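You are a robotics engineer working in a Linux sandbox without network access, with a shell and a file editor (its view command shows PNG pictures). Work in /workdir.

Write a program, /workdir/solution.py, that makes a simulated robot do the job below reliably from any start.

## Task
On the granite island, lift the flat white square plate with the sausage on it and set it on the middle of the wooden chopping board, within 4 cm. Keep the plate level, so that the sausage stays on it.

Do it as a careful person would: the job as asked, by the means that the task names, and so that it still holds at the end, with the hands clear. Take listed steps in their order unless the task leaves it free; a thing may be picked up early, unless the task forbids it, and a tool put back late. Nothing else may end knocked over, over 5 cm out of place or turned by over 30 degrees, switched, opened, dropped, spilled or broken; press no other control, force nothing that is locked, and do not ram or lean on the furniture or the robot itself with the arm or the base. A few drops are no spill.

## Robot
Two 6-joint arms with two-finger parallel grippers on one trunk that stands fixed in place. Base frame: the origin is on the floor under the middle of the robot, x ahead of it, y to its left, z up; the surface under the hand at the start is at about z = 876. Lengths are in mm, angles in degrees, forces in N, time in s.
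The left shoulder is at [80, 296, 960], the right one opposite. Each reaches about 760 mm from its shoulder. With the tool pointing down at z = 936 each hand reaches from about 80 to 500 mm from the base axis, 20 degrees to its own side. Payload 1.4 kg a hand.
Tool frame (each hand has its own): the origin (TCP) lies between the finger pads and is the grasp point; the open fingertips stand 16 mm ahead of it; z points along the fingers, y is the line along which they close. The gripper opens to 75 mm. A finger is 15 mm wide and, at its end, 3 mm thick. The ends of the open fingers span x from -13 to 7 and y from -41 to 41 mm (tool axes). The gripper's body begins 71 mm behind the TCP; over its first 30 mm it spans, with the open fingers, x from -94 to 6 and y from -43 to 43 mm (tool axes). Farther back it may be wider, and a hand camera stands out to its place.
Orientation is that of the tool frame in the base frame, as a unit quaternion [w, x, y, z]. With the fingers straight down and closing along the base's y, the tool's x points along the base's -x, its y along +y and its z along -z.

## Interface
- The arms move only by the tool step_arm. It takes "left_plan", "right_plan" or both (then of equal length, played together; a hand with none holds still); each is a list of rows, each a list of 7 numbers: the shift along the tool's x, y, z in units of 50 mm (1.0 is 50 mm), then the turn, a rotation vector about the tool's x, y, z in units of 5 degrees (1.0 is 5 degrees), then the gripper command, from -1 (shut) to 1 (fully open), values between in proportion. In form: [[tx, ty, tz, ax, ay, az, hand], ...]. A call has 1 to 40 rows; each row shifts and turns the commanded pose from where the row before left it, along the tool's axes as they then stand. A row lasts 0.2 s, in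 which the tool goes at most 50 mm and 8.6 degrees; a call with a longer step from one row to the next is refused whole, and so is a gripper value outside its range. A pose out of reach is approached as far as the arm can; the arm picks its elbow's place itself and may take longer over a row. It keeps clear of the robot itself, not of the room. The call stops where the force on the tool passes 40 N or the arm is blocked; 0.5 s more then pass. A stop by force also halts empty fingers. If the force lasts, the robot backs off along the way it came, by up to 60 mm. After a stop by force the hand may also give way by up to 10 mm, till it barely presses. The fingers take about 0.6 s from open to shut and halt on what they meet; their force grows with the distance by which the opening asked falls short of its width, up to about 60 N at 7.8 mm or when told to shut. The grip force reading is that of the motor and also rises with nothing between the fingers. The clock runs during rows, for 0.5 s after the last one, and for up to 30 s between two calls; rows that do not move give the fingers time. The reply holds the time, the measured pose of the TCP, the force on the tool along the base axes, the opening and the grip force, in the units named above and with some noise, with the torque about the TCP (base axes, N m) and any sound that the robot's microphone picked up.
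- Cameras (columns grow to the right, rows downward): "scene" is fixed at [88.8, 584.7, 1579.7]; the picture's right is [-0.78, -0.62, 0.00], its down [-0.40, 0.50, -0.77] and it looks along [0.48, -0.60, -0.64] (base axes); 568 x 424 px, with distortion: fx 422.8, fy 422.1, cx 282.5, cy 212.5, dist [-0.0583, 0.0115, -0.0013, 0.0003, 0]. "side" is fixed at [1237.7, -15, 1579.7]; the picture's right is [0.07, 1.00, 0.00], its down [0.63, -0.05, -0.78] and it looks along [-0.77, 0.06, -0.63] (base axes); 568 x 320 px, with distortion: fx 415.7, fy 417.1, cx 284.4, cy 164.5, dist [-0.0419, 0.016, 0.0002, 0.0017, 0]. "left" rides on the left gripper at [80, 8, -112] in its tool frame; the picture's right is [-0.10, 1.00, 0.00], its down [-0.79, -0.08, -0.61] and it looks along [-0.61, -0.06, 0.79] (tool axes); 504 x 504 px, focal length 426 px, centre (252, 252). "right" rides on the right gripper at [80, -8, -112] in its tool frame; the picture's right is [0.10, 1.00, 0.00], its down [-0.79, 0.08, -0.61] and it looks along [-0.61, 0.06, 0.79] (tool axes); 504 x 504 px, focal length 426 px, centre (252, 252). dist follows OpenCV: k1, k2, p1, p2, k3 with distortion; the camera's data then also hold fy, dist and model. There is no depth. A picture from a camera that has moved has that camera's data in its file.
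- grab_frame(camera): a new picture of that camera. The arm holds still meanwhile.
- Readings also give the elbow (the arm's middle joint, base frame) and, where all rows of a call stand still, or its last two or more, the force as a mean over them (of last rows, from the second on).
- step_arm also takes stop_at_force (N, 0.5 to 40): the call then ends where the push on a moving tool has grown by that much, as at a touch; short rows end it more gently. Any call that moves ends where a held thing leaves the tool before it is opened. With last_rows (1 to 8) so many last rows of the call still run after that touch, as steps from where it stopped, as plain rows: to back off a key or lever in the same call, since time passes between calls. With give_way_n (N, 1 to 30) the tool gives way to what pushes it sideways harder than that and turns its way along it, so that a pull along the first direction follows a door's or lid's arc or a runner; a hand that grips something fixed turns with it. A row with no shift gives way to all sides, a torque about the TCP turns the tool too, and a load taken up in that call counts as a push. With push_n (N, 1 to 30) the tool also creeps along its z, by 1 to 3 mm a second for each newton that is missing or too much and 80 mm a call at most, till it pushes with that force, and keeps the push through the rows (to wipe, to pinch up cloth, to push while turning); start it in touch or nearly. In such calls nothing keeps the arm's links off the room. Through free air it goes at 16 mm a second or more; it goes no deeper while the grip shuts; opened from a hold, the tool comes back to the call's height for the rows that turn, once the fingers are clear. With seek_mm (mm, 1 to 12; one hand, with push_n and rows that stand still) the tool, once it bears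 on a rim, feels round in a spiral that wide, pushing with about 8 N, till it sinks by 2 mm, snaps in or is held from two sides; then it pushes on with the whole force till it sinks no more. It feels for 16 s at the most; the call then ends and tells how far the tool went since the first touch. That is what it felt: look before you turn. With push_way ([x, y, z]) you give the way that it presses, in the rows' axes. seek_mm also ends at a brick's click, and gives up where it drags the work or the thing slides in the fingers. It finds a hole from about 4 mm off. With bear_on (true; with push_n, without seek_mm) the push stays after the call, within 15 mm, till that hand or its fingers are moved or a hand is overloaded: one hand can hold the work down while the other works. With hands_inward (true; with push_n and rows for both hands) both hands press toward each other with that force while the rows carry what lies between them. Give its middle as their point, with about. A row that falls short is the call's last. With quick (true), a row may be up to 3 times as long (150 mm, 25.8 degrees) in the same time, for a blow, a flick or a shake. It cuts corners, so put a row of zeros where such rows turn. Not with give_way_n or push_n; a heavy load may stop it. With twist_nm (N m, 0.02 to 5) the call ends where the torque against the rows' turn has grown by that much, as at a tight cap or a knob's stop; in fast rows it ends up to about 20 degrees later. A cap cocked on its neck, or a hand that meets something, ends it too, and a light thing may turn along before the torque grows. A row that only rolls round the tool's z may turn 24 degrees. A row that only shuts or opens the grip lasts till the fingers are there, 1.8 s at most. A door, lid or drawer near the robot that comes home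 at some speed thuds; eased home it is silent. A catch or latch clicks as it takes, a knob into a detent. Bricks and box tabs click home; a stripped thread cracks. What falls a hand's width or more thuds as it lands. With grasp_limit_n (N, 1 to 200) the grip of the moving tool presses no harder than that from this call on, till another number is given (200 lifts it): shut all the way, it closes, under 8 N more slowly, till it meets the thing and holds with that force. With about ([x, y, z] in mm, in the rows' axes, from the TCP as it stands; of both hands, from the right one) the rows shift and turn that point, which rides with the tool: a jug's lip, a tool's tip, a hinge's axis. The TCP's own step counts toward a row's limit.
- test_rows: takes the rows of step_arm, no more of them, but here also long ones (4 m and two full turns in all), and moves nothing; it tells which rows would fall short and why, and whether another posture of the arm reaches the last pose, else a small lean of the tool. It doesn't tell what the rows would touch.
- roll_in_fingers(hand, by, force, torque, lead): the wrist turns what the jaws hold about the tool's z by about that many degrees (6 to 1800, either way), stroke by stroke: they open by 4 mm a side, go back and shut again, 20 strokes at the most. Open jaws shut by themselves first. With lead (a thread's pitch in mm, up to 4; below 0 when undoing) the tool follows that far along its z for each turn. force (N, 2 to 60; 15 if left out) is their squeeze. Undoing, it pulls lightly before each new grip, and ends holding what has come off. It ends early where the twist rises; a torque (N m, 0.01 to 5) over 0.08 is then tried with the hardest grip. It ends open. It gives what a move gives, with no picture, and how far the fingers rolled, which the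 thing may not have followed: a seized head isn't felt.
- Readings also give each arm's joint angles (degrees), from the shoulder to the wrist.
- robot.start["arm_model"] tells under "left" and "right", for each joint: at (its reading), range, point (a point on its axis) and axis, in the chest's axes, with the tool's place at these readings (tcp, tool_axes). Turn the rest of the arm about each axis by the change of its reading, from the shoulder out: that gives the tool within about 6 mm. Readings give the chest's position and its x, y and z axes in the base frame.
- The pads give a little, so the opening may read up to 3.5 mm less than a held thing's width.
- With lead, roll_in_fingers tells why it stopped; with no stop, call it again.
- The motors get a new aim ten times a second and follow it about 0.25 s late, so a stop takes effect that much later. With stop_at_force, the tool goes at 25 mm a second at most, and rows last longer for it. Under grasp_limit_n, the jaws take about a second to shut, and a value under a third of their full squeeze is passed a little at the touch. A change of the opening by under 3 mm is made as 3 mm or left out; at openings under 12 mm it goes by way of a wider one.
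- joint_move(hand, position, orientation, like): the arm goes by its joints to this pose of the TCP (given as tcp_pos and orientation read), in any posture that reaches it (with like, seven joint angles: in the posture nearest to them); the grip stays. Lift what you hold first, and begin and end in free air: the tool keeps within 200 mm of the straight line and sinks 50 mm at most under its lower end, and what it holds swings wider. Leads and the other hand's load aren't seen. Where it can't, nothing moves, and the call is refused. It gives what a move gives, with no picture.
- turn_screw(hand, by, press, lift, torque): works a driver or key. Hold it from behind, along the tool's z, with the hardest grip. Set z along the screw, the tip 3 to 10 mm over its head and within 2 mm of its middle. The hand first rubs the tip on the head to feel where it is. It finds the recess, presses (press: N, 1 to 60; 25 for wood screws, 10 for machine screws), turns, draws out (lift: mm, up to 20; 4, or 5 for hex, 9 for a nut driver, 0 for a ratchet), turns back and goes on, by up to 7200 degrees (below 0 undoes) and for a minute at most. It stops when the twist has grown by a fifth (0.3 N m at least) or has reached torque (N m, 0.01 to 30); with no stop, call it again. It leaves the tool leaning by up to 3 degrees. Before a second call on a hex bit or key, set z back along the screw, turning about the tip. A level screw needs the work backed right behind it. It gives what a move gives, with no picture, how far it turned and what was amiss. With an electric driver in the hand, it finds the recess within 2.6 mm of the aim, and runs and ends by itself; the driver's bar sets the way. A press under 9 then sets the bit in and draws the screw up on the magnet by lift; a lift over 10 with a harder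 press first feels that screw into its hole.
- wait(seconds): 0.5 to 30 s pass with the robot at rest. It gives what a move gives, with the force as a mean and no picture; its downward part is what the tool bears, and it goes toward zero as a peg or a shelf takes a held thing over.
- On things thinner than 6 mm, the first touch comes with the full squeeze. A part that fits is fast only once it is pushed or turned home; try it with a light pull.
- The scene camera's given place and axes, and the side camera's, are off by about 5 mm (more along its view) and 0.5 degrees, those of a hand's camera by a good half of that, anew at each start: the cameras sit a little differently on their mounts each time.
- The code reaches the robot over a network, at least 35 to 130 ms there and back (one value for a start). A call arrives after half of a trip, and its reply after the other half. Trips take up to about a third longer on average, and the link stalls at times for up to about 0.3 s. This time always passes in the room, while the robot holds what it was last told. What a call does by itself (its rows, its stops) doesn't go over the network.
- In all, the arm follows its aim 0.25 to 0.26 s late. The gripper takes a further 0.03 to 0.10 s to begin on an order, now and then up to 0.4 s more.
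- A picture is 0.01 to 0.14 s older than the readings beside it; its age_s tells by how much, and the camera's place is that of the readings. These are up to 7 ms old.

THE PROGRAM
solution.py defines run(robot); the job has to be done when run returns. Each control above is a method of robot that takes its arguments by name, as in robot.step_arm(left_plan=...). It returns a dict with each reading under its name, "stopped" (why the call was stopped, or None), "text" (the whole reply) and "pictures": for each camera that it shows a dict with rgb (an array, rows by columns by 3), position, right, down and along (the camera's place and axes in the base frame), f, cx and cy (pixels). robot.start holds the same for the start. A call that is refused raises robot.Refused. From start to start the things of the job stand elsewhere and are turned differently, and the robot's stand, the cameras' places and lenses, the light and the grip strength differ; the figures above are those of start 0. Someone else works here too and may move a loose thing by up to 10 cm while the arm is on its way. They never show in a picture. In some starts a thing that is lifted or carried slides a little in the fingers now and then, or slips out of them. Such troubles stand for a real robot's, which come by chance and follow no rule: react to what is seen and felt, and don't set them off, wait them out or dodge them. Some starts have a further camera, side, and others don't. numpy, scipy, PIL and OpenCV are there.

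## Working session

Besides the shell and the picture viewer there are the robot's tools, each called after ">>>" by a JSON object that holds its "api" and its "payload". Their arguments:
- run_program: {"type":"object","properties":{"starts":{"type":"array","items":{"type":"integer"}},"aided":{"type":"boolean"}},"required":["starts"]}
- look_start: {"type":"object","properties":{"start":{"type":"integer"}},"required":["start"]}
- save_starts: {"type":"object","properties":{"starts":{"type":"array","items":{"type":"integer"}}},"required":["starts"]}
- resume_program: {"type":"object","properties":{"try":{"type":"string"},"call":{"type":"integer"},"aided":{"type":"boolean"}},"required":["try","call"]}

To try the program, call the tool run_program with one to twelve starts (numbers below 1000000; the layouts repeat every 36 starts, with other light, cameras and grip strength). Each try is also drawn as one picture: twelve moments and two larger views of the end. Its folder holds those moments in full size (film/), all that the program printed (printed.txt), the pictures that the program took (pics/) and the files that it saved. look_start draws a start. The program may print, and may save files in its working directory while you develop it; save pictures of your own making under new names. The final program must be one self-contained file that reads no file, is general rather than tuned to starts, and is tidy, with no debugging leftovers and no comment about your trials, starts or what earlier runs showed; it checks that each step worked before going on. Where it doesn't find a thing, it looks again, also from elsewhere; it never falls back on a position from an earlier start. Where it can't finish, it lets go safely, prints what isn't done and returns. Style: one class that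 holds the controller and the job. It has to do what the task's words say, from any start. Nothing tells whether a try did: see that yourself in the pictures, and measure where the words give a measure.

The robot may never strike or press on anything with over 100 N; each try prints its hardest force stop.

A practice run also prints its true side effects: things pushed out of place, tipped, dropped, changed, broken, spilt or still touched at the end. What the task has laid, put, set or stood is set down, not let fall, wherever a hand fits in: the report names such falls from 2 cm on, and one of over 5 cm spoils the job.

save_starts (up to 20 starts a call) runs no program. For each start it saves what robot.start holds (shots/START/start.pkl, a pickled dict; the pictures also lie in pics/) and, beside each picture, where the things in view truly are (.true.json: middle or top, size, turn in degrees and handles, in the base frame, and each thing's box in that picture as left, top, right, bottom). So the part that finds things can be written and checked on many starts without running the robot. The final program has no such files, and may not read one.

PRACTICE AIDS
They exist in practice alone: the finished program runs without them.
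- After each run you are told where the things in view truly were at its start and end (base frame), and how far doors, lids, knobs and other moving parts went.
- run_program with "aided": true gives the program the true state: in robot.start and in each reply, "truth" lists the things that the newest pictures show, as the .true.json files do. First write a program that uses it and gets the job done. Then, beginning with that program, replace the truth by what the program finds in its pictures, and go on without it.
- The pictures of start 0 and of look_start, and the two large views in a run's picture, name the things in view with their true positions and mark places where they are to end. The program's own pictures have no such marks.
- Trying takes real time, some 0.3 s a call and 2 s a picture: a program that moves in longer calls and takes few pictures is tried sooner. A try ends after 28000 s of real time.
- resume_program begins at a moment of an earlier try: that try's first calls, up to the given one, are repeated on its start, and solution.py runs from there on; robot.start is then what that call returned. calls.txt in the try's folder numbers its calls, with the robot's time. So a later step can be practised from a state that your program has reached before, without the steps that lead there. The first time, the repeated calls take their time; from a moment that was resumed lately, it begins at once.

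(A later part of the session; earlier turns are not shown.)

```bash
cd /workdir && sed -n 1,380p solution.py
```

```text
"""Carry the square plate with the sausage to the middle of the chopping board.

The left hand pinches the plate's rim from the side, one finger above and one below.
Poses are pairs (position in mm, 3 x 3 axes as columns) in the base frame. The plate's
frame lies in the middle of its rim plane, the board's in the middle of its top.
"""
import cv2
import numpy as np
from scipy.ndimage import map_coordinates
from scipy.spatial.transform import Rotation

UP = np.array([0.0, 0.0, 1.0])
FLAT = np.array([1.0, 1.0, 0.0])

COUNTER_Z = 914.0
PLATE_HALF = 113.5
PLATE_POWER = 4.6           # the rim is a superellipse
PLATE_HEIGHT = 22.0
BOARD_HALF = np.array([180.0, 125.0])
BOARD_HEIGHT = 22.0
BOARD_Z = COUNTER_Z + BOARD_HEIGHT
CARRY_Z = BOARD_Z + PLATE_HEIGHT + 17.0

FULL_GAP = 75.0
ENTRY_GAP = 32.0
GRIP_PITCH = 27.0           # the fingers point down along the slope of the rim
GRIP_DEPTH = 26.0           # how far the lower fingertip goes in under the rim
NEARING = (-22.0, 28.0)     # the fingertip's depth and height before it dips under the rim
SLANTS = (0, -8, -15, -22)  # slanting the fingers across the rim gives the arm more reach
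SPARE_REACH = (25.0, 10.0)  # wanted and least; a fully stretched arm follows badly

VIEWPOINTS = ((-165, 55, 125), (-205, 65, 165))     # where the hand looks at the plate from, in the plate's frame
SWING = 8.0                 # degrees that the hand's camera may point off its read direction

STRIDE = 70.0               # how far the plate is carried between two looks
MOST_SLIDE = 10.0           # a plate that has slid this far out of the fingers is set down and gripped anew
LAST_STRETCH = 180.0        # from this near the middle, the plate's foot reaches over the board

# For each joint: degrees of sag under the plate per mm of lever, and degrees of lead lost to friction when unloaded.
SOFTNESS = np.array([0.0, 0.004, 0.0, 0.004, 0.0235, 0.026, 0.022])
FRICTION = np.array([0.2, 0.55, 0.0, 0.4, 0.45, 0.3, 0.3])

SHOULDER = np.array([80.0, 296.0, 960.0])
SEARCH_RANGE = 950.0        # things farther from the left shoulder are out of the arm's reach
FREE_Z = 995.0              # the fingertips clear the things on the counter from here up
RIGHT_REST = (250.0, -400.0, FREE_Z)
LEFT_REST = ((330, 200, 1030), 0, 38)       # place, yaw, pitch
LOOKOUTS = (((380, 130, 1180), -15, 50), ((430, 380, 1180), 20, 50), ((340, 400, 1180), 10, 50))

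RESTING = (50, 50, 6, 0.5, 0.5, 15)     # doubt about a pose: x, y, z in mm, turns in degrees
LOOSE = (30, 30, 20, 5, 5, 10)
NEAR = (8, 8, 6, 1.5, 1.5, 3)
PINCHED = (4, 3, 3, 4, 4, 4)


class PlateJob:
    def __init__(self, robot):
        self.robot = robot
        self.state = robot.start
        self.arm_model = robot.start["arm_model"]
        self.command = {hand: self.pose(hand) for hand in ("left", "right")}
        self.opening = {hand: FULL_GAP for hand in ("left", "right")}
        self.offset, self.skew = np.zeros(3), np.eye(3)     # from the left hand's read pose to its true one
        self.mounts = {name: np.zeros(3) for name in ("scene", "side") if name in robot.start["pictures"]}
        self.touched = False        # whether the plate may have left the counter
        self.first_hold = None      # the plate's pose in the left hand's frame, as gripped
        self.held = None            # and as last seen
        self.trim = np.zeros(6)     # how much more the loaded hand sags than its joints' figures tell
        self.board = None

    # Geometry

    @staticmethod
    def turn(degrees):
        return Rotation.from_rotvec(np.radians(degrees)).as_matrix()

    @staticmethod
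    def turn_of(matrix):
        return np.degrees(Rotation.from_matrix(matrix).as_rotvec())

    @staticmethod
    def yaw_of(direction):
        return np.degrees(np.arctan2(direction[1], direction[0]))

    @staticmethod
    def limited(vector, length):
        return vector * min(1.0, length / max(np.linalg.norm(vector), 1e-9))

    @staticmethod
    def ramp(values, low, high):
        return np.clip((values - low) / (high - low), 0.0, 1.0)

    def shifted(self, pose, change):
        return pose[0] + change[:3], self.turn(change[3:]) @ pose[1]

    def change(self, start, end):
        """The shift and the turn, six numbers, that lead from one pose to another."""
        return np.r_[end[0] - start[0], self.turn_of(end[1] @ start[1].T)]

    def sideways(self, yaw, pitch):
        """Tool axes with one finger above the other and the camera on the left."""
        return self.turn(yaw * UP) @ self.turn([0, pitch, 0]) @ np.array([[0.0, 0, 1], [1, 0, 0], [0, 1, 0]])

    @staticmethod
    def tilt_of(axes):
        return np.degrees(np.arccos(min(axes[2, 2], 1.0)))

    def levelling(self, axes, normal=UP):
        """The smallest turn that brings the z of these axes onto the normal."""
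        return self.turn(np.degrees(np.cross(axes[:, 2], normal)))

    def facing(self, plate, yaw):
        """The same plate, with its x axis the one of the four that is nearest to the yaw."""
        quarters = np.round((yaw - self.yaw_of(plate[1][:, 0])) / 90)
        return plate[0], plate[1] @ self.turn(90 * quarters * UP)

    @staticmethod
    def outline(thing, count=160):
        """Points round the top edge of the plate or the board, in its own frame, and their outward normals."""
        if thing == "plate":
            angle = np.linspace(0, 2 * np.pi, count, endpoint=False)
            ray = np.c_[np.cos(angle), np.sin(angle)]
            points = PLATE_HALF * ray / np.linalg.norm(ray, PLATE_POWER, axis=1, keepdims=True)
            normals = np.sign(ray) * abs(ray) ** (PLATE_POWER - 1)
            normals /= np.linalg.norm(normals, axis=1, keepdims=True)
        else:
            normals = np.repeat([[1.0, 0], [0, 1], [-1, 0], [0, -1]], count // 4, axis=0)
            along = np.tile(np.linspace(-0.92, 0.92, count // 4), 4)[:, None]
            points = (normals + along * normals[:, ::-1] * [-1, 1]) * BOARD_HALF
        return np.c_[points, np.zeros(count)], np.c_[normals, np.zeros(count)]

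    # Arms

    def pose(self, hand):
        """The hand's pose as it is read."""
        w, x, y, z = self.state[hand + "_orientation"]
        return np.array(self.state[hand + "_tcp_pos"], float), Rotation.from_quat([x, y, z, w]).as_matrix()

    def hand_pose(self):
        """The left hand's true pose, as far as the cameras have told it."""
        position, axes = self.pose("left")
        return position + self.offset, self.skew @ axes

    def correct_hand(self, believed, actual):
        """Mend the left hand's pose so that the plate, where the hand believes it, gets its actual place and tilt."""
        tcp, turn = self.hand_pose()[0], self.levelling(believed[1], actual[1][:, 2])
        self.offset = self.offset + actual[0] - tcp - turn @ (believed[0] - tcp)
        self.skew = turn @ self.skew
        return actual[0], turn @ believed[1]

    def joints(self, hand, angles):
        """A point on each joint's axis, and the axes."""
        model = self.arm_model[hand]
        turn, shift, points, axes = np.eye(3), np.zeros(3), [], []
        for angle, at, point, axis in zip(angles, model["at"], model["point"], model["axis"]):
            points.append(turn @ point + shift)
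            axes.append(turn @ axis)
            step = self.turn(np.array(axis) * (angle - at))
            shift = shift + turn @ (point - step @ point)
            turn = turn @ step
        return np.array(points) + self.state["chest position"], np.array(axes)

    def rows(self, start, end, gaps, step_mm, step_deg, at_least=1):
        """Rows for a straight move between two poses, the opening going from gaps[0] to gaps[1]."""
        shift, spin = end[0] - start[0], self.turn_of(start[1].T @ end[1])
        count = int(np.ceil(max(at_least, np.linalg.norm(shift) / step_mm, np.linalg.norm(spin) / step_deg)))
        rows = []
        for k in range(count):
            axes = start[1] @ self.turn(spin * k / count)
            gap = gaps[0] + (gaps[1] - gaps[0]) * (k + 1) / count
            rows.append([*(shift @ axes / count / 50), *(spin / count / 5), np.clip(2 * gap / FULL_GAP - 1, -1, 1)])
        return np.array(rows).tolist()

    def follow(self, hand, legs, gap=None):
        """Send the commanded pose along legs of (pose, mm a row, degrees a row, least rows). Tells whether it got there."""
        rows, gap = [], self.opening[hand] if gap is None else gap
        for end, *pace in legs:
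            rows += self.rows(self.command[hand], end, (self.opening[hand], gap), *pace)
            self.command[hand], self.opening[hand] = end, gap
        for first in range(0, len(rows), 40):
            try:
                self.state = self.robot.step_arm(**{hand + "_plan": rows[first:first + 40]})
                halted = self.state["stopped"] or "out of reach" in self.state["text"]
            except self.robot.Refused:
                halted = True
            if halted:
                self.command[hand] = self.pose(hand)
                return False
        return True

    def move(self, hand, position, axes, gap=None, step_mm=35.0, at_least=1, rest=0):
        """Send the commanded pose straight there, then stand still for rest rows."""
        end = np.array(position, float), axes
        return self.follow(hand, [(end, step_mm, 7.0, at_least), (end, step_mm, 7.0, rest)][:1 + (rest > 0)], gap)

    def as_read(self, pose):
        """What the left hand's pose reads when it truly is the given one."""
        return pose[0] - self.offset, self.skew.T @ pose[1]

    def steer(self, goal, gap=None, step_mm=35.0, tries=1):
        """Move the empty left hand by what it lacks to the true pose, which makes up for sag and friction."""
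        for attempt in range(tries):
            lack = self.change(self.pose("left"), self.as_read(goal))
            if attempt and np.linalg.norm(lack[:3]) < 2.0 and np.linalg.norm(lack[3:]) < 1.0:
                break
            lead = self.change(self.pose("left"), self.command["left"])
            lead[:3] = self.limited(lead[:3], 15.0)
            if not self.move("left", *self.shifted(self.as_read(goal), lead), gap, step_mm):
                return False
        return True

    def haul(self, *goals, unload=False):
        """Move the loaded left hand through goals of (true pose, mm a row), its command leading by sag and friction."""
        here, angles, legs = self.pose("left"), np.array(self.state["left_joint angles"]), []
        for goal, step_mm in goals:
            change = self.change(here, self.as_read(goal))
            count = int(max(np.linalg.norm(change[:3]) / step_mm, np.linalg.norm(change[3:]) / 2)) + 1
            for _ in range(count):
                points, axes = self.joints("left", angles)
                jacobian = np.c_[np.radians(np.cross(axes, here[0] - points)), axes].T
                travel = np.linalg.lstsq(jacobian, change / count, rcond=None)[0]
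                sag = SOFTNESS * np.cross(axes, here[0] + here[1] @ self.held[0] - points)[:, 2]
                lead = sag + (FRICTION + 0.15 * abs(sag)) * np.clip(travel * count / 0.3, -1, 1)
                here, angles = self.shifted(here, change / count), angles + travel
                legs.append((self.shifted(here, jacobian @ lead + self.trim), 19, 2.5, 1))
        if self.follow("left", legs + [(here, 8, 1.5, 1)] * unload):
            self.trim += 0.6 * self.change(self.pose("left"), here)
            return True
        if "blocked" in self.state["text"] and self.pinching():
            # The hand had arrived, far under its command. That pose is now the command, and the hand has sunk from it.
            self.command["left"] = here
        return False

    def reachable(self, *poses):
        """Whether the left hand can go through these true poses in turn."""
        rows, start = [], self.command["left"]
        for pose in poses:
            rows += self.rows(start, self.as_read(pose), (ENTRY_GAP, ENTRY_GAP), 200.0, 45.0)
            start = self.as_read(pose)
        return "short" not in self.robot.test_rows(left_plan=rows)["text"]

    def pinching(self):
        """Whether the left fingers are as far apart as the rim is thick."""
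        return 0.8 < self.state["left_finger_gap"] < 10.0

    # Pictures

    @staticmethod
    def project(view, points):
        local = (points - view["position"]) @ view["axes"]
        depth = np.maximum(local[:, 2], 1.0)
        x, y = local[:, 0] / depth, local[:, 1] / depth
        k1, k2, p1, p2, k3 = view["dist"]
        r2 = np.minimum(x * x + y * y, 1.5)
        scale = 1 + r2 * (k1 + r2 * (k2 + r2 * k3))
        u = x * scale + 2 * p1 * x * y + p2 * (r2 + 2 * x * x)
        v = y * scale + 2 * p2 * x * y + p1 * (r2 + 2 * y * y)
        return np.c_[u, v] * view["focal"] + view["centre"]

    @staticmethod
    def sample(image, pixels):
        return map_coordinates(image, [pixels[..., 1], pixels[..., 0]], order=1, mode="constant")

    def look(self, camera):
        return self.make_view(camera, self.robot.grab_frame(camera=camera)["pictures"][camera])

    def make_view(self, camera, picture):
        """A picture's camera data, its maps of china, wood and sausage colour, and where the robot hides nothing."""
        rgb = cv2.GaussianBlur(picture["rgb"].astype(np.float32), (0, 0), 0.8) + 4
        red, green, blue = np.log(rgb).transpose(2, 0, 1)
        level = rgb / np.percentile(rgb[..., 1], 98.5)
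        white = self.ramp(abs(red - blue), 0.32, 0.2) * self.ramp(level.min(2), 0.45, 0.65)
        wood = (self.ramp(red - blue, 0.15, 0.3) * self.ramp(2 * green - red - blue, -0.14, -0.03)
                * self.ramp(level[..., 1], 0.3, 0.45))
        view = {"camera": camera,
                "position": np.array(picture["position"], float),
                "axes": np.c_[picture["right"], picture["down"], picture["along"]],
                "focal": np.array([picture["f"], picture.get("fy", picture["f"])]),
                "centre": np.array([picture["cx"], picture["cy"]]) - 0.5,
                "dist": picture.get("dist", np.zeros(5)),
                "colour": {"plate": white, "board": wood},
                "contrast": {"plate": level[..., 2], "board": 0.5 * wood},
                "meat": self.ramp(red - green, 0.3, 0.5) * self.ramp(level[..., 0], 0.3, 0.45),
                "clear": np.ones(red.shape, np.float32)}
        for hand in ("left", "right"):
            self.hide_arm(view, hand)
        if camera == "left":
            view["position"] = self.hand_pose()[0] + self.skew @ (view["position"] - self.pose("left")[0])
            view["axes"] = self.skew @ view["axes"]
        else:
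            view["position"] += self.mounts[camera]
        return view

    def hide(self, view, points, margin):
        """Mark the hull of these points as hidden."""
        if ((points - view["position"]) @ view["axes"][:, 2]).min() > 5:
            hull = cv2.convexHull(self.project(view, points).clip(-5000, 5000).astype(np.int32))
            cv2.fillConvexPoly(view["clear"], hull, 0)
            cv2.polylines(view["clear"], [hull], True, 0, 2 * margin)

    def hide_arm(self, view, hand):
        """Mark the fingers, the gripper and the arm's links as hidden."""
        tcp, axes = self.pose(hand)
        own = view["camera"] == hand
        finger = np.array([(-4, 0, 16), (4, 0, 16), (-4, 3, 16), (4, 3, 16), (-22, 0, 0), (5, 0, -5),
                           (-75, 0, -50), (-8, 0, -60), (-70, 33, -48), (-8, 33, -48), (-8, 33, -60)], float)
        finger[:, 1] += self.state[hand + "_finger_gap"] / 2
        body = np.array([(x, y, z) for x in (-94, 6) for y in (-55, 55) for z in (-62, -90)], float)
        for part in (finger, finger * [1, -1, 1], body):
            self.hide(view, tcp + part @ axes.T, 10 if own else 4)
        if own:
            return
        joints = self.joints(hand, self.state[hand + "_joint angles"])[0]
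        motor, lens = tcp + axes @ [-44, 0, -100], tcp + axes @ [90, 0, -120]
        for start, end, radius in ((joints[0], joints[3], 45), (joints[3], joints[4], 45), (joints[4], joints[5], 45),
                                   (joints[6], motor, 42), (motor, lens, 22)):
            points = np.linspace(start, end, 12)
            for pixel, depth in zip(self.project(view, points), (points - view["position"]) @ view["axes"][:, 2]):
                if depth > 60 and abs(pixel).max() < 5000:
                    cv2.circle(view["clear"], (int(pixel[0]), int(pixel[1])), int(radius * view["focal"][0] / depth), 0, -1)

    def candidates(self, view, thing, height):
        """Likely level poses of the thing, from sliding its shape over the picture as seen from above."""
        cell = 6.0
        xs, ys = np.arange(150, 1200, cell), np.arange(-600, 850, cell)
        grid = np.stack([*np.meshgrid(xs, ys), np.full((len(ys), len(xs)), height)], -1)
        pixels = self.project(view, grid.reshape(-1, 3)).reshape(len(ys), len(xs), 2)
        seen = self.sample(view["clear"], pixels) * ((grid - view["position"]) @ view["axes"][:, 2] > 30)
        match = (2 * self.sample(view["colour"][thing], pixels) - 1) * seen
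        edge = self.outline(thing)[0]
        size = int(np.linalg.norm(edge, axis=1).max() / cell) + 9
        yaws = np.arange(-40, 50, 10) if thing == "plate" else np.arange(-90, 90, 6)
        scores = []
        for yaw in yaws:
            inside = np.zeros((2 * size + 1, 2 * size + 1), np.float32)
            cv2.fillConvexPoly(inside, np.rint((edge @ self.turn(yaw * UP).T)[:, :2] / cell + size).astype(np.int32), 1)
            ring = cv2.dilate(inside, np.ones((9, 9))) - inside
            kernel = inside / inside.sum() - 0.5 * ring / ring.sum()
            scores.append(cv2.filter2D(match, -1, kernel, borderType=cv2.BORDER_CONSTANT))
        score, best_yaw = np.max(scores, 0), yaws[np.argmax(scores, 0)]
        if thing == "plate":
            score += 2 * np.minimum(cv2.blur(self.sample(view["meat"], pixels) * seen, (17, 17)), 0.25) - 0.3
        score[np.linalg.norm(grid - SHOULDER, axis=2) > SEARCH_RANGE] = -1
        found = []
        while len(found) < 4 and score.max() > 0.1:
            best = np.unravel_index(score.argmax(), score.shape)
            found.append((grid[best], self.turn(best_yaw[best] * UP)))
            score[np.linalg.norm(grid - grid[best], axis=2) < 90] = -1
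        return found

    def find_edges(self, view, thing, pixels, outward, radius):
        """Along each outward line, the step to the thing's clearest edge and how far it can be trusted."""
        steps = np.arange(-radius, radius + 0.1, 0.5)
        out = outward[:, None]
        line = pixels[:, None] + steps[:, None] * out
        contrast, colour = view["contrast"][thing], view["colour"][thing]
        drop = self.sample(contrast, line - 1.5 * out) - self.sample(contrast, line + 1.5 * out)
        drop *= self.sample(colour, line - 3 * out) * (self.sample(view["clear"], line + 2 * out) > 0.99)
        drop *= 1 - 0.7 * self.sample(colour, line + 4 * out)
        pick = (drop * (1 - 0.5 * (steps / radius) ** 2)).argmax(1)
        return steps[pick], self.ramp(drop[np.arange(len(pick)), pick], 0.04, 0.15)

    def fit(self, view, thing, guess, doubt, reach, pivot=None):
        """Pull the thing's outline onto the picture's edges, searching up to reach pixels from the guess.

        Gives the pose, the share on an edge of the whole outline (support) and of its visible part (agree),
        and the shares of the face that have the thing's colour (fill) and the sausage's (meat).
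        """
        centre, axes = guess
        pivot = centre if pivot is None else pivot
        points, normals = self.outline(thing)
        inner = np.concatenate([points * scale for scale in np.linspace(0.1, 0.9, 9)])
        slack = np.zeros(len(points))
        if thing == "board":
            # On a side that faces the camera, the wood ends at the top or at the foot, as the light falls.
            facing = (((view["position"] - centre) @ axes - points) * normals).sum(1) > 0
            top, points = points, points - np.outer(facing, UP) * BOARD_HEIGHT / 2
            slack = np.linalg.norm(np.subtract(*(self.project(view, centre + p @ axes.T) for p in (top, points))), axis=1)
        prior = np.array(doubt, float) ** -2
```

```bash
cd /workdir && sed -n 380,740p solution.py; cat tail.py
```

```text
        def posed(change):
            turn = axes @ self.turn(change[3:]) @ axes.T
            return pivot + turn @ (centre - pivot) + axes @ change[:3], turn @ axes

        def drawn(change, local):
            position, turned = posed(change)
            return self.project(view, position + local @ turned.T)

        change = np.zeros(6)
        for radius in np.maximum(reach * 0.7 ** np.arange(12), 4.0 + min(slack.max(), 12.0)):
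            pixels = drawn(change, points)
            outward = (drawn(change, points + np.cross(UP, normals)) - pixels)[:, ::-1] * [-1, 1]
            outward *= np.sign(((drawn(change, points + normals) - pixels) * outward).sum(1, keepdims=True))
            outward /= np.maximum(np.linalg.norm(outward, axis=1, keepdims=True), 1e-9)
            steps, trust = self.find_edges(view, thing, pixels, outward, radius)
            edges = pixels + steps[:, None] * outward
            for _ in range(3):
                pixels = drawn(change, points)
                miss = ((edges - pixels) * outward).sum(1)
                miss -= np.clip(miss, -slack, slack)
                slope = np.stack([((drawn(change + 0.05 * nudge, points) - pixels) * outward).sum(1) / 0.05
                                  for nudge in np.eye(6)], 1)
                weight = trust / (1 + (4 * miss / radius) ** 2) ** 2 / (max(radius / 4, 2.0) + slack) ** 2
                change += np.linalg.solve(slope.T @ (slope * weight[:, None]) + np.diag(prior),
                                          slope.T @ (weight * miss) - prior * change)
        visible = self.sample(view["clear"], pixels) > 0.99
        good = visible & (trust > 0.3) & (abs(miss) < 2.5)
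        face = drawn(change, inner)
        shown = self.sample(view["clear"], face)
        fill, meat = ((self.sample(image, face) * shown).sum() / max(shown.sum(), 1.0)
                      for image in (view["colour"][thing], view["meat"]))
        agree = good.sum() / max(visible.sum(), 1)
        return {"pose": posed(change), "support": good.mean(), "agree": agree, "fill": fill, "meat": meat,
                "valid": agree > 0.55 and good.mean() > 0.15}

    def swung(self, view, pose):
        """The poses that the thing seems to have if the camera looks a little to one side or another."""
        turns = [self.turn(view["axes"] @ [a, b, 0]) for a in (0, -SWING, SWING) for b in (0, -SWING, SWING)]
        return [(view["position"] + turn @ (pose[0] - view["position"]), turn @ pose[1]) for turn in turns]

    def find(self, view, thing, hint):
        """Look for the thing where the hint puts it, and else all over the picture. Gives its pose or None."""
        fixed = view["camera"] in self.mounts
        doubt = RESTING if fixed and thing == "board" else LOOSE
        height = COUNTER_Z + PLATE_HEIGHT if hint is None else hint[0][2]
        hints = [] if hint is None else [hint] if fixed else self.swung(view, hint)
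        best, least = None, 0.3
        for count, guess in enumerate(hints + self.candidates(view, thing, height)):
            fit = self.fit(view, thing, guess, doubt, 12 if fixed else 40)
            if thing == "plate":
                likely = fit["fill"] > 0.35 and fit["meat"] > 0.1
            else:
                likely = fit["fill"] > 0.6 and self.tilt_of(fit["pose"][1]) < 7
            if likely and fit["valid"] and fit["support"] > max(least, 0.45 - 0.15 * (fit["agree"] > 0.85)):
                best, least = fit["pose"], fit["support"] + 0.04
                if count < len(hints) and fit["agree"] > 0.9:
                    break
        return best

    def settle(self, view, pose, height):
        """The pose of a thing that is known to lie level at this height. Only a fixed camera's line of sight is trusted."""
        way = pose[0] - view["position"] if view["camera"] in self.mounts else UP
        return pose[0] + way * (height - pose[0][2]) / way[2], self.levelling(pose[1]) @ pose[1]

    def observe(self, cameras, hint=None):
        """Gives the plate's pose and the board's as these cameras see them, or None for one that isn't seen."""
        plates, boards = [], []
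        for camera in cameras:
            view = self.look(camera)
            plate = self.find(view, "plate", hint)
            if plate is not None:
                rim = self.outline("plate")[0]
                self.hide(view, plate[0] + np.r_[rim, 0.75 * rim - PLATE_HEIGHT * UP] @ plate[1].T, 4)
                if camera not in self.mounts:
                    plate = self.settle(view, plate, self.floor_under(plate[0]) + PLATE_HEIGHT)
                elif not self.touched:
                    # The plate on the counter tells how far the camera sits off its given place.
                    actual = plates[0] if plates else self.settle(view, plate, COUNTER_Z + PLATE_HEIGHT)
                    self.mounts[camera] += actual[0] - plate[0]
                    view["position"] += actual[0] - plate[0]
                    plate = actual
                plates.append(self.facing(plate, self.yaw_of((plates or [plate])[0][1][:, 0])))
            board = self.find(view, "board", boards[0] if boards else self.board)
            if board is not None:
                boards.append(self.settle(view, board, BOARD_Z))
        plate = board = None
        if plates:
            plate = np.mean([p[0] for p in plates], 0), Rotation.from_matrix([p[1] for p in plates]).mean().as_matrix()
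        if boards:
            agreeing = [centre for centre, _ in boards if np.linalg.norm(centre - boards[0][0]) < 40]
            board = self.board = np.mean(agreeing, 0), boards[0][1]
        return plate, board

    def floor_under(self, point):
        """The height of the board or of the counter, whichever lies under the point."""
        on_board = self.board is not None and (abs((point - self.board[0]) @ self.board[1])[:2] < BOARD_HALF).all()
        return BOARD_Z if on_board else COUNTER_Z

    # The job

    def rise(self, hand):
        position, axes = self.command[hand]
        if position[2] < FREE_Z:
            self.move(hand, [*position[:2], FREE_Z], axes)

    def go_to(self, place, yaw, pitch):
        """Bring the empty left hand to a place over the things on the counter."""
        self.rise("left")
        self.move("left", place, self.sideways(yaw, pitch), ENTRY_GAP)
        lead = self.change(self.pose("left"), self.command["left"])
        if np.linalg.norm(lead[:3]) > 15 or np.linalg.norm(lead[3:]) > 3:
            # The free hand follows closely, so the command was reckoned wrongly after a stop.
            self.command["left"] = self.pose("left")

    def survey(self):
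        """Find the resting plate and the board. If one is hidden, the left arm moves and its camera looks too."""
        plate, board = self.observe(self.mounts)
        for post, cameras in [(LEFT_REST, self.mounts)] + [(post, ["left", *self.mounts]) for post in LOOKOUTS]:
            if plate is not None and board is not None:
                break
            self.go_to(*post)
            plate, board = (old if new is None else new for old, new in zip((plate, board), self.observe(cameras)))
        return None if board is None else plate

    def easy_yaw(self, point):
        """The way that the fingers point when the arm reaches this point at ease."""
        return np.clip(self.yaw_of(point - [0, 240, 0]), -20, 15)

    def entry_pose(self, plate, slant, depth, height):
        """The hand's pose with the lower fingertip depth inside the rim and height over the plate's foot."""
        centre, axes = plate
        tool = axes @ self.sideways(0, GRIP_PITCH) @ self.turn([0, slant, 0])
        return centre + axes @ [depth - PLATE_HALF, 0, height - PLATE_HEIGHT] - tool @ [0, -ENTRY_GAP / 2 - 3, 16], tool

    def view_pose(self, plate, slant, viewpoint):
        """A pose within reach from which the hand's camera sees the plate, if possible along the fingers' way in; or None."""
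        for yaw in np.linspace(self.yaw_of(plate[1][:, 0]) + slant, self.yaw_of(plate[0] - SHOULDER), 4):
            pose = plate[0] + self.turn((yaw - 10) * UP) @ viewpoint, self.sideways(yaw, 38)
            if self.reachable(pose):
                return pose
        return None

    def choose_slant(self, plate):
        """The least slant at which the arm can enter along the plate's x axis and lift, with reach to spare; or None."""
        for spare in SPARE_REACH:
            for slant in SLANTS:
                position, axes = self.entry_pose(plate, slant, GRIP_DEPTH + spare, 0)
                lifting = position + 120 * UP, self.turn(-10 * plate[1][:, 1]) @ axes
                if self.reachable(self.entry_pose(plate, slant, *NEARING), (position, axes), lifting):
                    return slant
        return None

    def choose_grip(self, plate):
        """The plate with its x axis pointing in from the side to grip, and the fingers' slant; or None."""
        plate = self.facing(plate, self.easy_yaw(plate[0]))
        for quarter in (0, -90, 90):
            turned = plate[0], plate[1] @ self.turn(quarter * UP)
            slant = self.choose_slant(turned)
            if slant is not None:
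                return turned, slant
        return None

    def sight(self, plate, slant):
        """Mend the hand's pose till its camera finds the plate where it should. Gives the plate's pose or None."""
        for viewpoint in VIEWPOINTS:
            for _ in range(3):
                pose = self.view_pose(plate, slant, viewpoint)
                seen = self.find(self.look("left"), "plate", plate) if pose and self.steer(pose) else None
                surprise = np.inf if seen is None else np.linalg.norm(seen[0] - plate[0])
                if surprise > 80:
                    break
                plate = self.correct_hand(self.facing(seen, self.yaw_of(plate[1][:, 0])), plate)
                if surprise < 20:
                    return plate
        return None

    def enter(self, plate, slant):
        """Bring the lower finger under the rim, checking each stage with the hand's camera. Gives the plate's pose or None."""
        for depth, height, step_mm, tries in ((*NEARING, 30, 1), (-12, 5, 12, 3), (GRIP_DEPTH, 1.5, 8, 2)):
            for _ in range(3):
                if not self.steer(self.entry_pose(plate, slant, depth, height), ENTRY_GAP, step_mm, tries):
                    return None
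                view = self.look("left")
                fit = max((self.fit(view, "plate", plate, NEAR, reach) for reach in (25, 50)), key=lambda f: f["support"])
                if not fit["valid"]:
                    return None
                surprise = np.linalg.norm(fit["pose"][0] - plate[0])
                plate = self.correct_hand(fit["pose"], plate)
                if surprise < 7:
                    break
            else:
                return None
        return plate

    def pick(self, plate):
        """Pinch the plate's rim. Tells whether the hand holds it."""
        self.go_to(*LEFT_REST)
        grip = self.choose_grip(plate)
        plate = None if grip is None else self.sight(*grip)
        slant = None if plate is None else self.choose_slant(plate)
        plate = None if slant is None else self.enter(plate, slant)
        if plate is None:
            return False
        self.touched = True
        aim, axes = self.command["left"]
        self.move("left", aim - 9 * axes[:, 1] + 3 * axes[:, 2], axes, 0.0, at_least=5, rest=3)
        if not self.pinching():
            return False
        self.held = self.first_hold = self.see_hold([self.in_hand(plate)]) or self.in_hand(plate)
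        return True

    def in_hand(self, plate):
        """The plate's pose in the left hand's frame."""
        tcp, axes = self.hand_pose()
        return (plate[0] - tcp) @ axes, axes.T @ plate[1]

    def held_plate(self, held=None):
        """The held plate's pose in the base frame."""
        tcp, axes = self.hand_pose()
        centre, turned = held or self.held
        return tcp + axes @ centre, axes @ turned

    def see_hold(self, guesses):
        """The plate's pose in the hand as the hand's camera shows it, starting from these guesses; or None."""
        view, best, least = self.look("left"), None, 0.1
        for guess in guesses:
            for reach in (8, 40):
                fit = self.fit(view, "plate", self.held_plate(guess), PINCHED, reach, self.hand_pose()[0])
                if fit["support"] > least and fit["agree"] > 0.45:
                    best, least = self.in_hand(fit["pose"]), fit["support"] + 0.03
        return best

    def watch(self):
        """Bring the hold, the held plate's place and the board's up to date. Tells whether the plate is still held."""
        if not self.pinching():
            return False
        believed = self.held_plate()
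        plate = self.observe(self.mounts, believed)[0]
        if plate is None or np.linalg.norm(plate[0] - believed[0]) > 110:
            self.held = self.see_hold([self.first_hold, self.held]) or self.held
        else:
            from_afar = self.in_hand(self.facing(plate, self.yaw_of(believed[1][:, 0])))
            self.held = self.see_hold([self.first_hold, self.held, from_afar]) or from_afar
            self.correct_hand(self.held_plate(), plate)
        return True

    def hand_for(self, centre, yaw):
        """The hand's pose that holds the plate level there."""
        axes = self.turn(yaw * UP) @ self.held[1].T
        return centre - axes @ self.held[0], axes

    def carry(self):
        """Lift the plate and bring it toward the board, a stride at a time, watched by all cameras.

        Tells whether it is near enough to be landed on the board's middle in one move.
        """
        self.trim, stops = np.zeros(6), 0
        yaw = self.yaw_of(self.held_plate()[1][:, 0])
        for _ in range(25):
            centre, axes = self.held_plate()
            way = (self.board[0] - centre) * FLAT
            spare = np.linalg.norm(way) - LAST_STRETCH * (1 + stops)
            lifted = centre[2] > CARRY_Z - 12 and self.tilt_of(axes) < 4
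            slide = (self.held[0] - self.first_hold[0]) @ self.first_hold[1][:, 0]
            if slide > MOST_SLIDE:
                return spare < 80 and slide < 2 * MOST_SLIDE
            if spare < 10 and (lifted or stops):
                return True
            share = spare / np.ceil((spare - 10) / STRIDE) / np.linalg.norm(way) if lifted else 0.0
            spot, yaw = centre + share * way, yaw + share * (self.landing_yaw() - yaw)
            stops += not self.haul((self.hand_for([*spot[:2], min(CARRY_Z, centre[2] + 28)], yaw), 14 if lifted else 6))
            if not self.watch():
                return False
        return False

    def landing_yaw(self):
        """The plate's yaw at which the arm reaches the board's middle at ease."""
        return self.easy_yaw(self.board[0]) - self.yaw_of(self.hand_for(np.zeros(3), 0)[1][:, 2])

    def set_down(self, spot, yaw):
        """Bring the plate over the spot and lower it level, till the hand bears down on it a little."""
        centre, axes = self.held_plate()
        distance = np.linalg.norm((spot - centre)[:2])
        climb = 0.07 * min(distance, LAST_STRETCH)      # the arm droops as it stretches
        over = [(self.hand_for([*centre[:2], max(centre[2], CARRY_Z - 4)], self.yaw_of(axes[:, 0])), 6),
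                (self.hand_for([*spot[:2], CARRY_Z + climb], yaw), 16)]
        down = self.hand_for([*spot[:2], self.floor_under(spot) + PLATE_HEIGHT], yaw), 5
        self.haul(*(over if distance > 5 else []), down, unload=True)
        for _ in range(5):
            aim, axes = self.command["left"]
            press = self.pose("left")[0][2] - aim[2]
            if press > 3 or not self.pinching():
                break
            self.move("left", aim - (7 - press) * UP, axes, step_mm=4)

    def deliver(self):
        """Carry the held plate till it stands on the board's middle. Failing that, stand it where it is."""
        for _ in range(3):
            if not self.carry():
                break
            self.set_down(self.board[0], self.landing_yaw())
            if not self.watch() or self.placed(self.held_plate()):
                return
        if self.pinching():
            centre, axes = self.held_plate()
            self.set_down(centre, self.yaw_of(axes[:, 0]))

    def let_go(self):
        """Open the fingers, rising a little so that the lower one keeps off the board."""
        position, axes = self.pose("left")
        self.held = None
        self.move("left", position + 7 * axes[:, 1], self.command["left"][1], ENTRY_GAP, at_least=5, rest=2)

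    def withdraw(self):
        """Draw the lower finger out from under the rim, then rise."""
        aim, axes = self.command["left"]
        back = np.cross(UP, np.cross(UP, axes[:, 1]))
        back /= np.linalg.norm(back)
        if self.hand_pose()[0][2] < FREE_Z:
            self.move("left", aim + 50 * back + 4 * UP, axes, step_mm=10)
            self.move("left", aim + 70 * back + 90 * UP, axes, step_mm=25)

    def off_middle(self, plate):
        return np.linalg.norm((plate[0] - self.board[0])[:2])

    def placed(self, plate):
        return self.off_middle(plate) < 25 and self.tilt_of(plate[1]) < 4

    def work(self):
        """Clear the right hand away, then pick and deliver till the plate is seen in place, with the hands clear."""
        self.rise("right")
        self.move("right", RIGHT_REST, self.command["right"][1])
        plate = self.survey()
        for _ in range(5):
            if plate is None or self.placed(plate):
                break
            if self.pick(plate):
                self.deliver()
            if self.opening["left"] == 0:
                self.let_go()
            self.withdraw()
            self.go_to(*LEFT_REST)
            plate = self.survey()
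        if plate is None:
            print("Not done: the plate with the sausage or the board could not be found.")
        elif not self.placed(plate):
            print("Not done: the plate is not on the middle of the board.")
        else:
            print(f"Done: the plate stands {self.off_middle(plate):.0f} mm from the board's middle.")


def run(robot):
    PlateJob(robot).work()


import pickle, inspect
np.set_printoptions(precision=1, suppress=True, linewidth=220)
LOG = []
NO_SIDE = False
def say(*a): LOG.append(' '.join(str(x) for x in a))
class Dev(PlateJob):
    log = []; moves = []
    def tr(s, r, name='square plate'):
        for t in r.get('truth', []) or []:
            if t['name'] == name:
                return 'TRUE', t.get('centre', t.get('top')), t['yaw'], t.get('tilt')
        return ()
    def follow(s, hand, *a, **k):
        ok = super().follow(hand, *a, **k)
        p, R = s.pose(hand); c, C = s.command[hand]; st = s.state
        s.moves.append(dict(hand=hand, ok=ok, command=s.command[hand], sent=s.command[hand], trim=s.trim.copy(), held=s.held, offset=s.offset, state={k: v for k, v in st.items() if k != 'pictures'}))
        who = [f.function for f in inspect.stack()[1:5] if f.function not in ('steer', 'move', 'haul')][0]
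        say(f"{who} {hand[0]} t{st['time']}", p.round(), 'lag', (p - c).round(), f"trim{s.trim[2]:.0f} oz{s.offset[2]:.0f}", s.turn_of(R @ C.T).round(), 'Fz', st[hand + '_ft_force'][2], 'elb', st[hand + '_joint angles'][3], 'gap', st[hand + '_finger_gap'], st[hand + '_grasp_force'], '' if ok else 'FAIL ' + str(st['stopped']),
              [l for l in st['text'].split('\n') if any(w in l for w in ('sound', 'reach', 'heard', 'thud', 'slip'))] or '')
        return ok
    def look(s, camera):
        r = s.robot.grab_frame(camera=camera)
        s.raw = r
        s.log.append(dict(tag=str(len(s.log)), pics={camera: r['pictures'][camera]}, state={k: v for k, v in s.state.items() if k != 'pictures'}, skew=s.skew, offset=s.offset, mounts={k: v.copy() for k, v in s.mounts.items()}, held=s.held, truth=r.get('truth'), fits=[]))
        return s.make_view(camera, r['pictures'][camera])
    def show(s, view, thing, f):
        x = ''
        if view['camera'] == 'left' and thing == 'plate':
            p, R = s.hand_pose(); x = f"tool {((f['pose'][0]-p)@R).round()}"
            if s.first_hold is not None and s.held is not None: x += f" d{s.turn_of(s.first_hold[1].T @ R.T @ f['pose'][1])}"
        say(f"   #{len(s.log)-1} {view['camera']} {thing}", f['pose'][0].round(), s.turn_of(f['pose'][1]), f"s{f['support']:.2f} a{f['agree']:.2f}", '' if f['valid'] else 'INVALID', x, *s.tr(s.raw, 'square plate' if thing == 'plate' else 'board'))
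    def fit(s, view, thing, guess, doubt, reach, pivot=None):
        f = super().fit(view, thing, guess, doubt, reach, pivot)
        s.log[-1]['fits'].append(dict(f, thing=thing, guess=guess, doubt=doubt, reach=reach, pivot=pivot))
        if doubt is NEAR: s.show(view, thing, f)
        s.view = view
        return f
    def see_hold(s, guesses):
        h = super().see_hold(guesses)
        fs = s.log[-1]['fits']
        if h is None: s.show(s.view, 'plate', max(fs, key=lambda f: f['support'])); say('   HOLD UNSEEN')
        else: s.show(s.view, 'plate', min(fs, key=lambda f: np.linalg.norm(f['pose'][0] - s.held_plate(h)[0])))
        return h
    def choose_slant(s, plate):
        g = super().choose_slant(plate); say('slant', g); return g
    def choose_grip(s, plate):
        g = super().choose_grip(plate); say('grip', g and (round(s.yaw_of(g[0][1][:, 0])), g[1])); return g
    def find(s, view, thing, hint):
        p = super().find(view, thing, hint)
        if p is None: say(f"   #{len(s.log)-1} {view['camera']} {thing} NOT FOUND", *s.tr(s.raw, 'square plate' if thing == 'plate' else 'board'))
        else: s.show(view, thing, [f for f in s.log[-1]['fits'] if f['pose'] is p][0])
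        return p
def run(robot):
    if NO_SIDE: robot.start['pictures'].pop('side', None)
    d = Dev(robot)
    try: d.work()
    finally:
        open('dev.txt','w').write('\n'.join(LOG)+'\n')
        pickle.dump(dict(log=d.log, moves=d.moves, arm_model=d.arm_model), open('log.pkl', 'wb'))
```

```bash
cd /workdir && ls runs/049_start79212/film; python - <<'E'
from PIL import Image
d='runs/049_start79212/pics/'
names=['028_left','032_left','036_left','040_left','044_left','050_left']
W=Image.new('RGB',(504*3,504*2))
for i,n in enumerate(names): W.paste(Image.open(d+n+'.png'),(504*(i%3),504*(i//3)))
W.save('/tmp/roll79212.png')
E
cat main.py tail.py > solution.py; cat summ.py
```

```text
00_0s.png
01_3s.png
02_14s.png
03_20s.png
04_23s.png
05_25s.png
06_29s.png
07_31s.png
08_38s.png
09_39s.png
10_47s.png
11_48s.png
import sys,glob,re,pickle,numpy as np
for d in sorted(glob.glob(f'runs/{sys.argv[1]}_*'),key=lambda d:int(d.split('start')[1])):
    try: t=open(d+'/dev.txt').read().split('\n')
    except: print(d,'no log'); continue
    zs=[];tl=[];ph='';fl=[]
    for l in t:
        if l[:1].isalpha(): ph=l.split()[0]
        g=re.search(r'left plate.*TRUE \[(.*?)\] (\S+) (\S+)',l)
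        if g and ph=='carry': zs.append(round(float(g[1].split(',')[2]))-925);tl.append(g[3])
        if 'FAIL' in l or "['" in l: fl.append(l[:14]+l[l.find('gap'):][:110])
    tools=[np.array(g.split(),float) for l in t for g in re.findall(r'tool \[(.*?)\] d',l)]
    print(d[5:],'picks',sum(l.startswith('grip') for l in t),'unseen',sum('UNSEEN' in l for l in t),'notfound',sum('NOT FOUND' in l for l in t),'slide',np.ptp(tools,axis=0) if tools else '','z',*zs,'tilt',''.join(str(x) if len(str(x))==1 else f'({x})' for x in tl))
    for f in fl: print('     ',f)
```

View /tmp/roll79212.png

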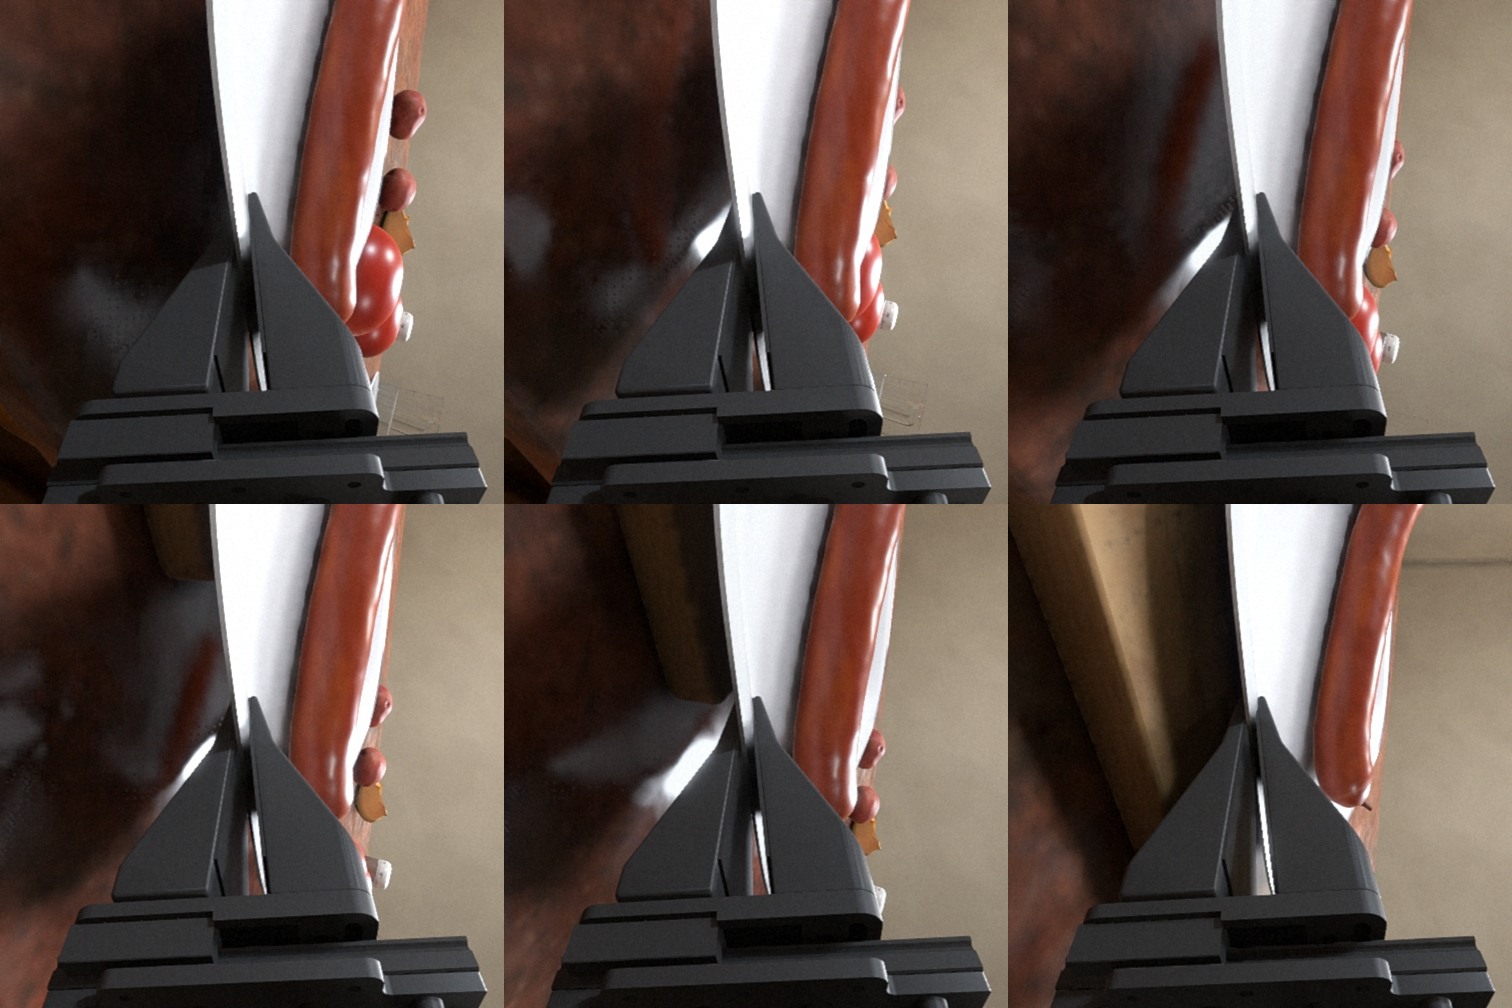

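>>> {"api": "run_program", "payload": {"starts": [79212], "aided": true}}

```text
start 79212: the program ran to its end; ended at 49 s after 53 calls; force stops 0; side effects: none; picture: runs/050_start79212/film.png
truly, at the start (base frame, mm): square plate middle [528.0, 13.0, 925.0], turned 90.0 degrees; board top [610.0, 332.0, 936.0], turned 96.0 degrees; onion middle [453.0, -174.0, 947.0], turned 109.0 degrees; onion middle [517.0, -230.0, 952.0], turned 89.0 degrees; square bowl middle [525.0, -381.0, 945.0], turned 84.0 degrees; spice dish middle [217.0, 560.0, 930.0], turned 90.0 degrees; bay leaf middle [242.0, 587.0, 935.0], turned 48.0 degrees; wooden board middle [610.0, 332.0, 925.0], turned 96.0 degrees; bay leaf middle [206.0, 595.0, 936.0], turned 108.0 degrees; tomato middle [607.0, -148.0, 948.0]; smoked sausage middle [526.0, 12.0, 934.0]; tomato middle [675.0, -260.0, 947.0]; utensil crock middle [340.0, 670.0, 994.0], turned 90.0 degrees; vegetable cupboard drawer middle [595.0, 33.0, 758.0], slid to 0.0 (shut 0.0, open 370.0)
truly, at the end (base frame, mm): square plate middle [613.0, 339.0, 947.0], turned 101.0 degrees; board top [610.0, 332.0, 936.0], turned 96.0 degrees; square bowl middle [525.0, -381.0, 945.0], turned 84.0 degrees; onion middle [453.0, -174.0, 947.0], turned 109.0 degrees; onion middle [517.0, -230.0, 952.0], turned 89.0 degrees; smoked sausage middle [611.0, 338.0, 956.0]; wooden board middle [610.0, 332.0, 925.0], turned 96.0 degrees; spice dish middle [217.0, 560.0, 930.0], turned 90.0 degrees; bay leaf middle [242.0, 587.0, 935.0], turned 48.0 degrees; vegetable cupboard drawer middle [595.0, 33.0, 758.0], slid to 0.0 (shut 0.0, open 370.0); bay leaf middle [206.0, 595.0, 936.0], turned 108.0 degrees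; tomato middle [607.0, -148.0, 948.0]; tomato middle [675.0, -260.0, 947.0]
truly, parts that move: vegetable cupboard drawer slides from 0 (shut) to 370 (open) mm: 0 at the start, 0 to 0 on the way, 0 at the end
Done: the plate stands 8 mm from the board's middle.
```

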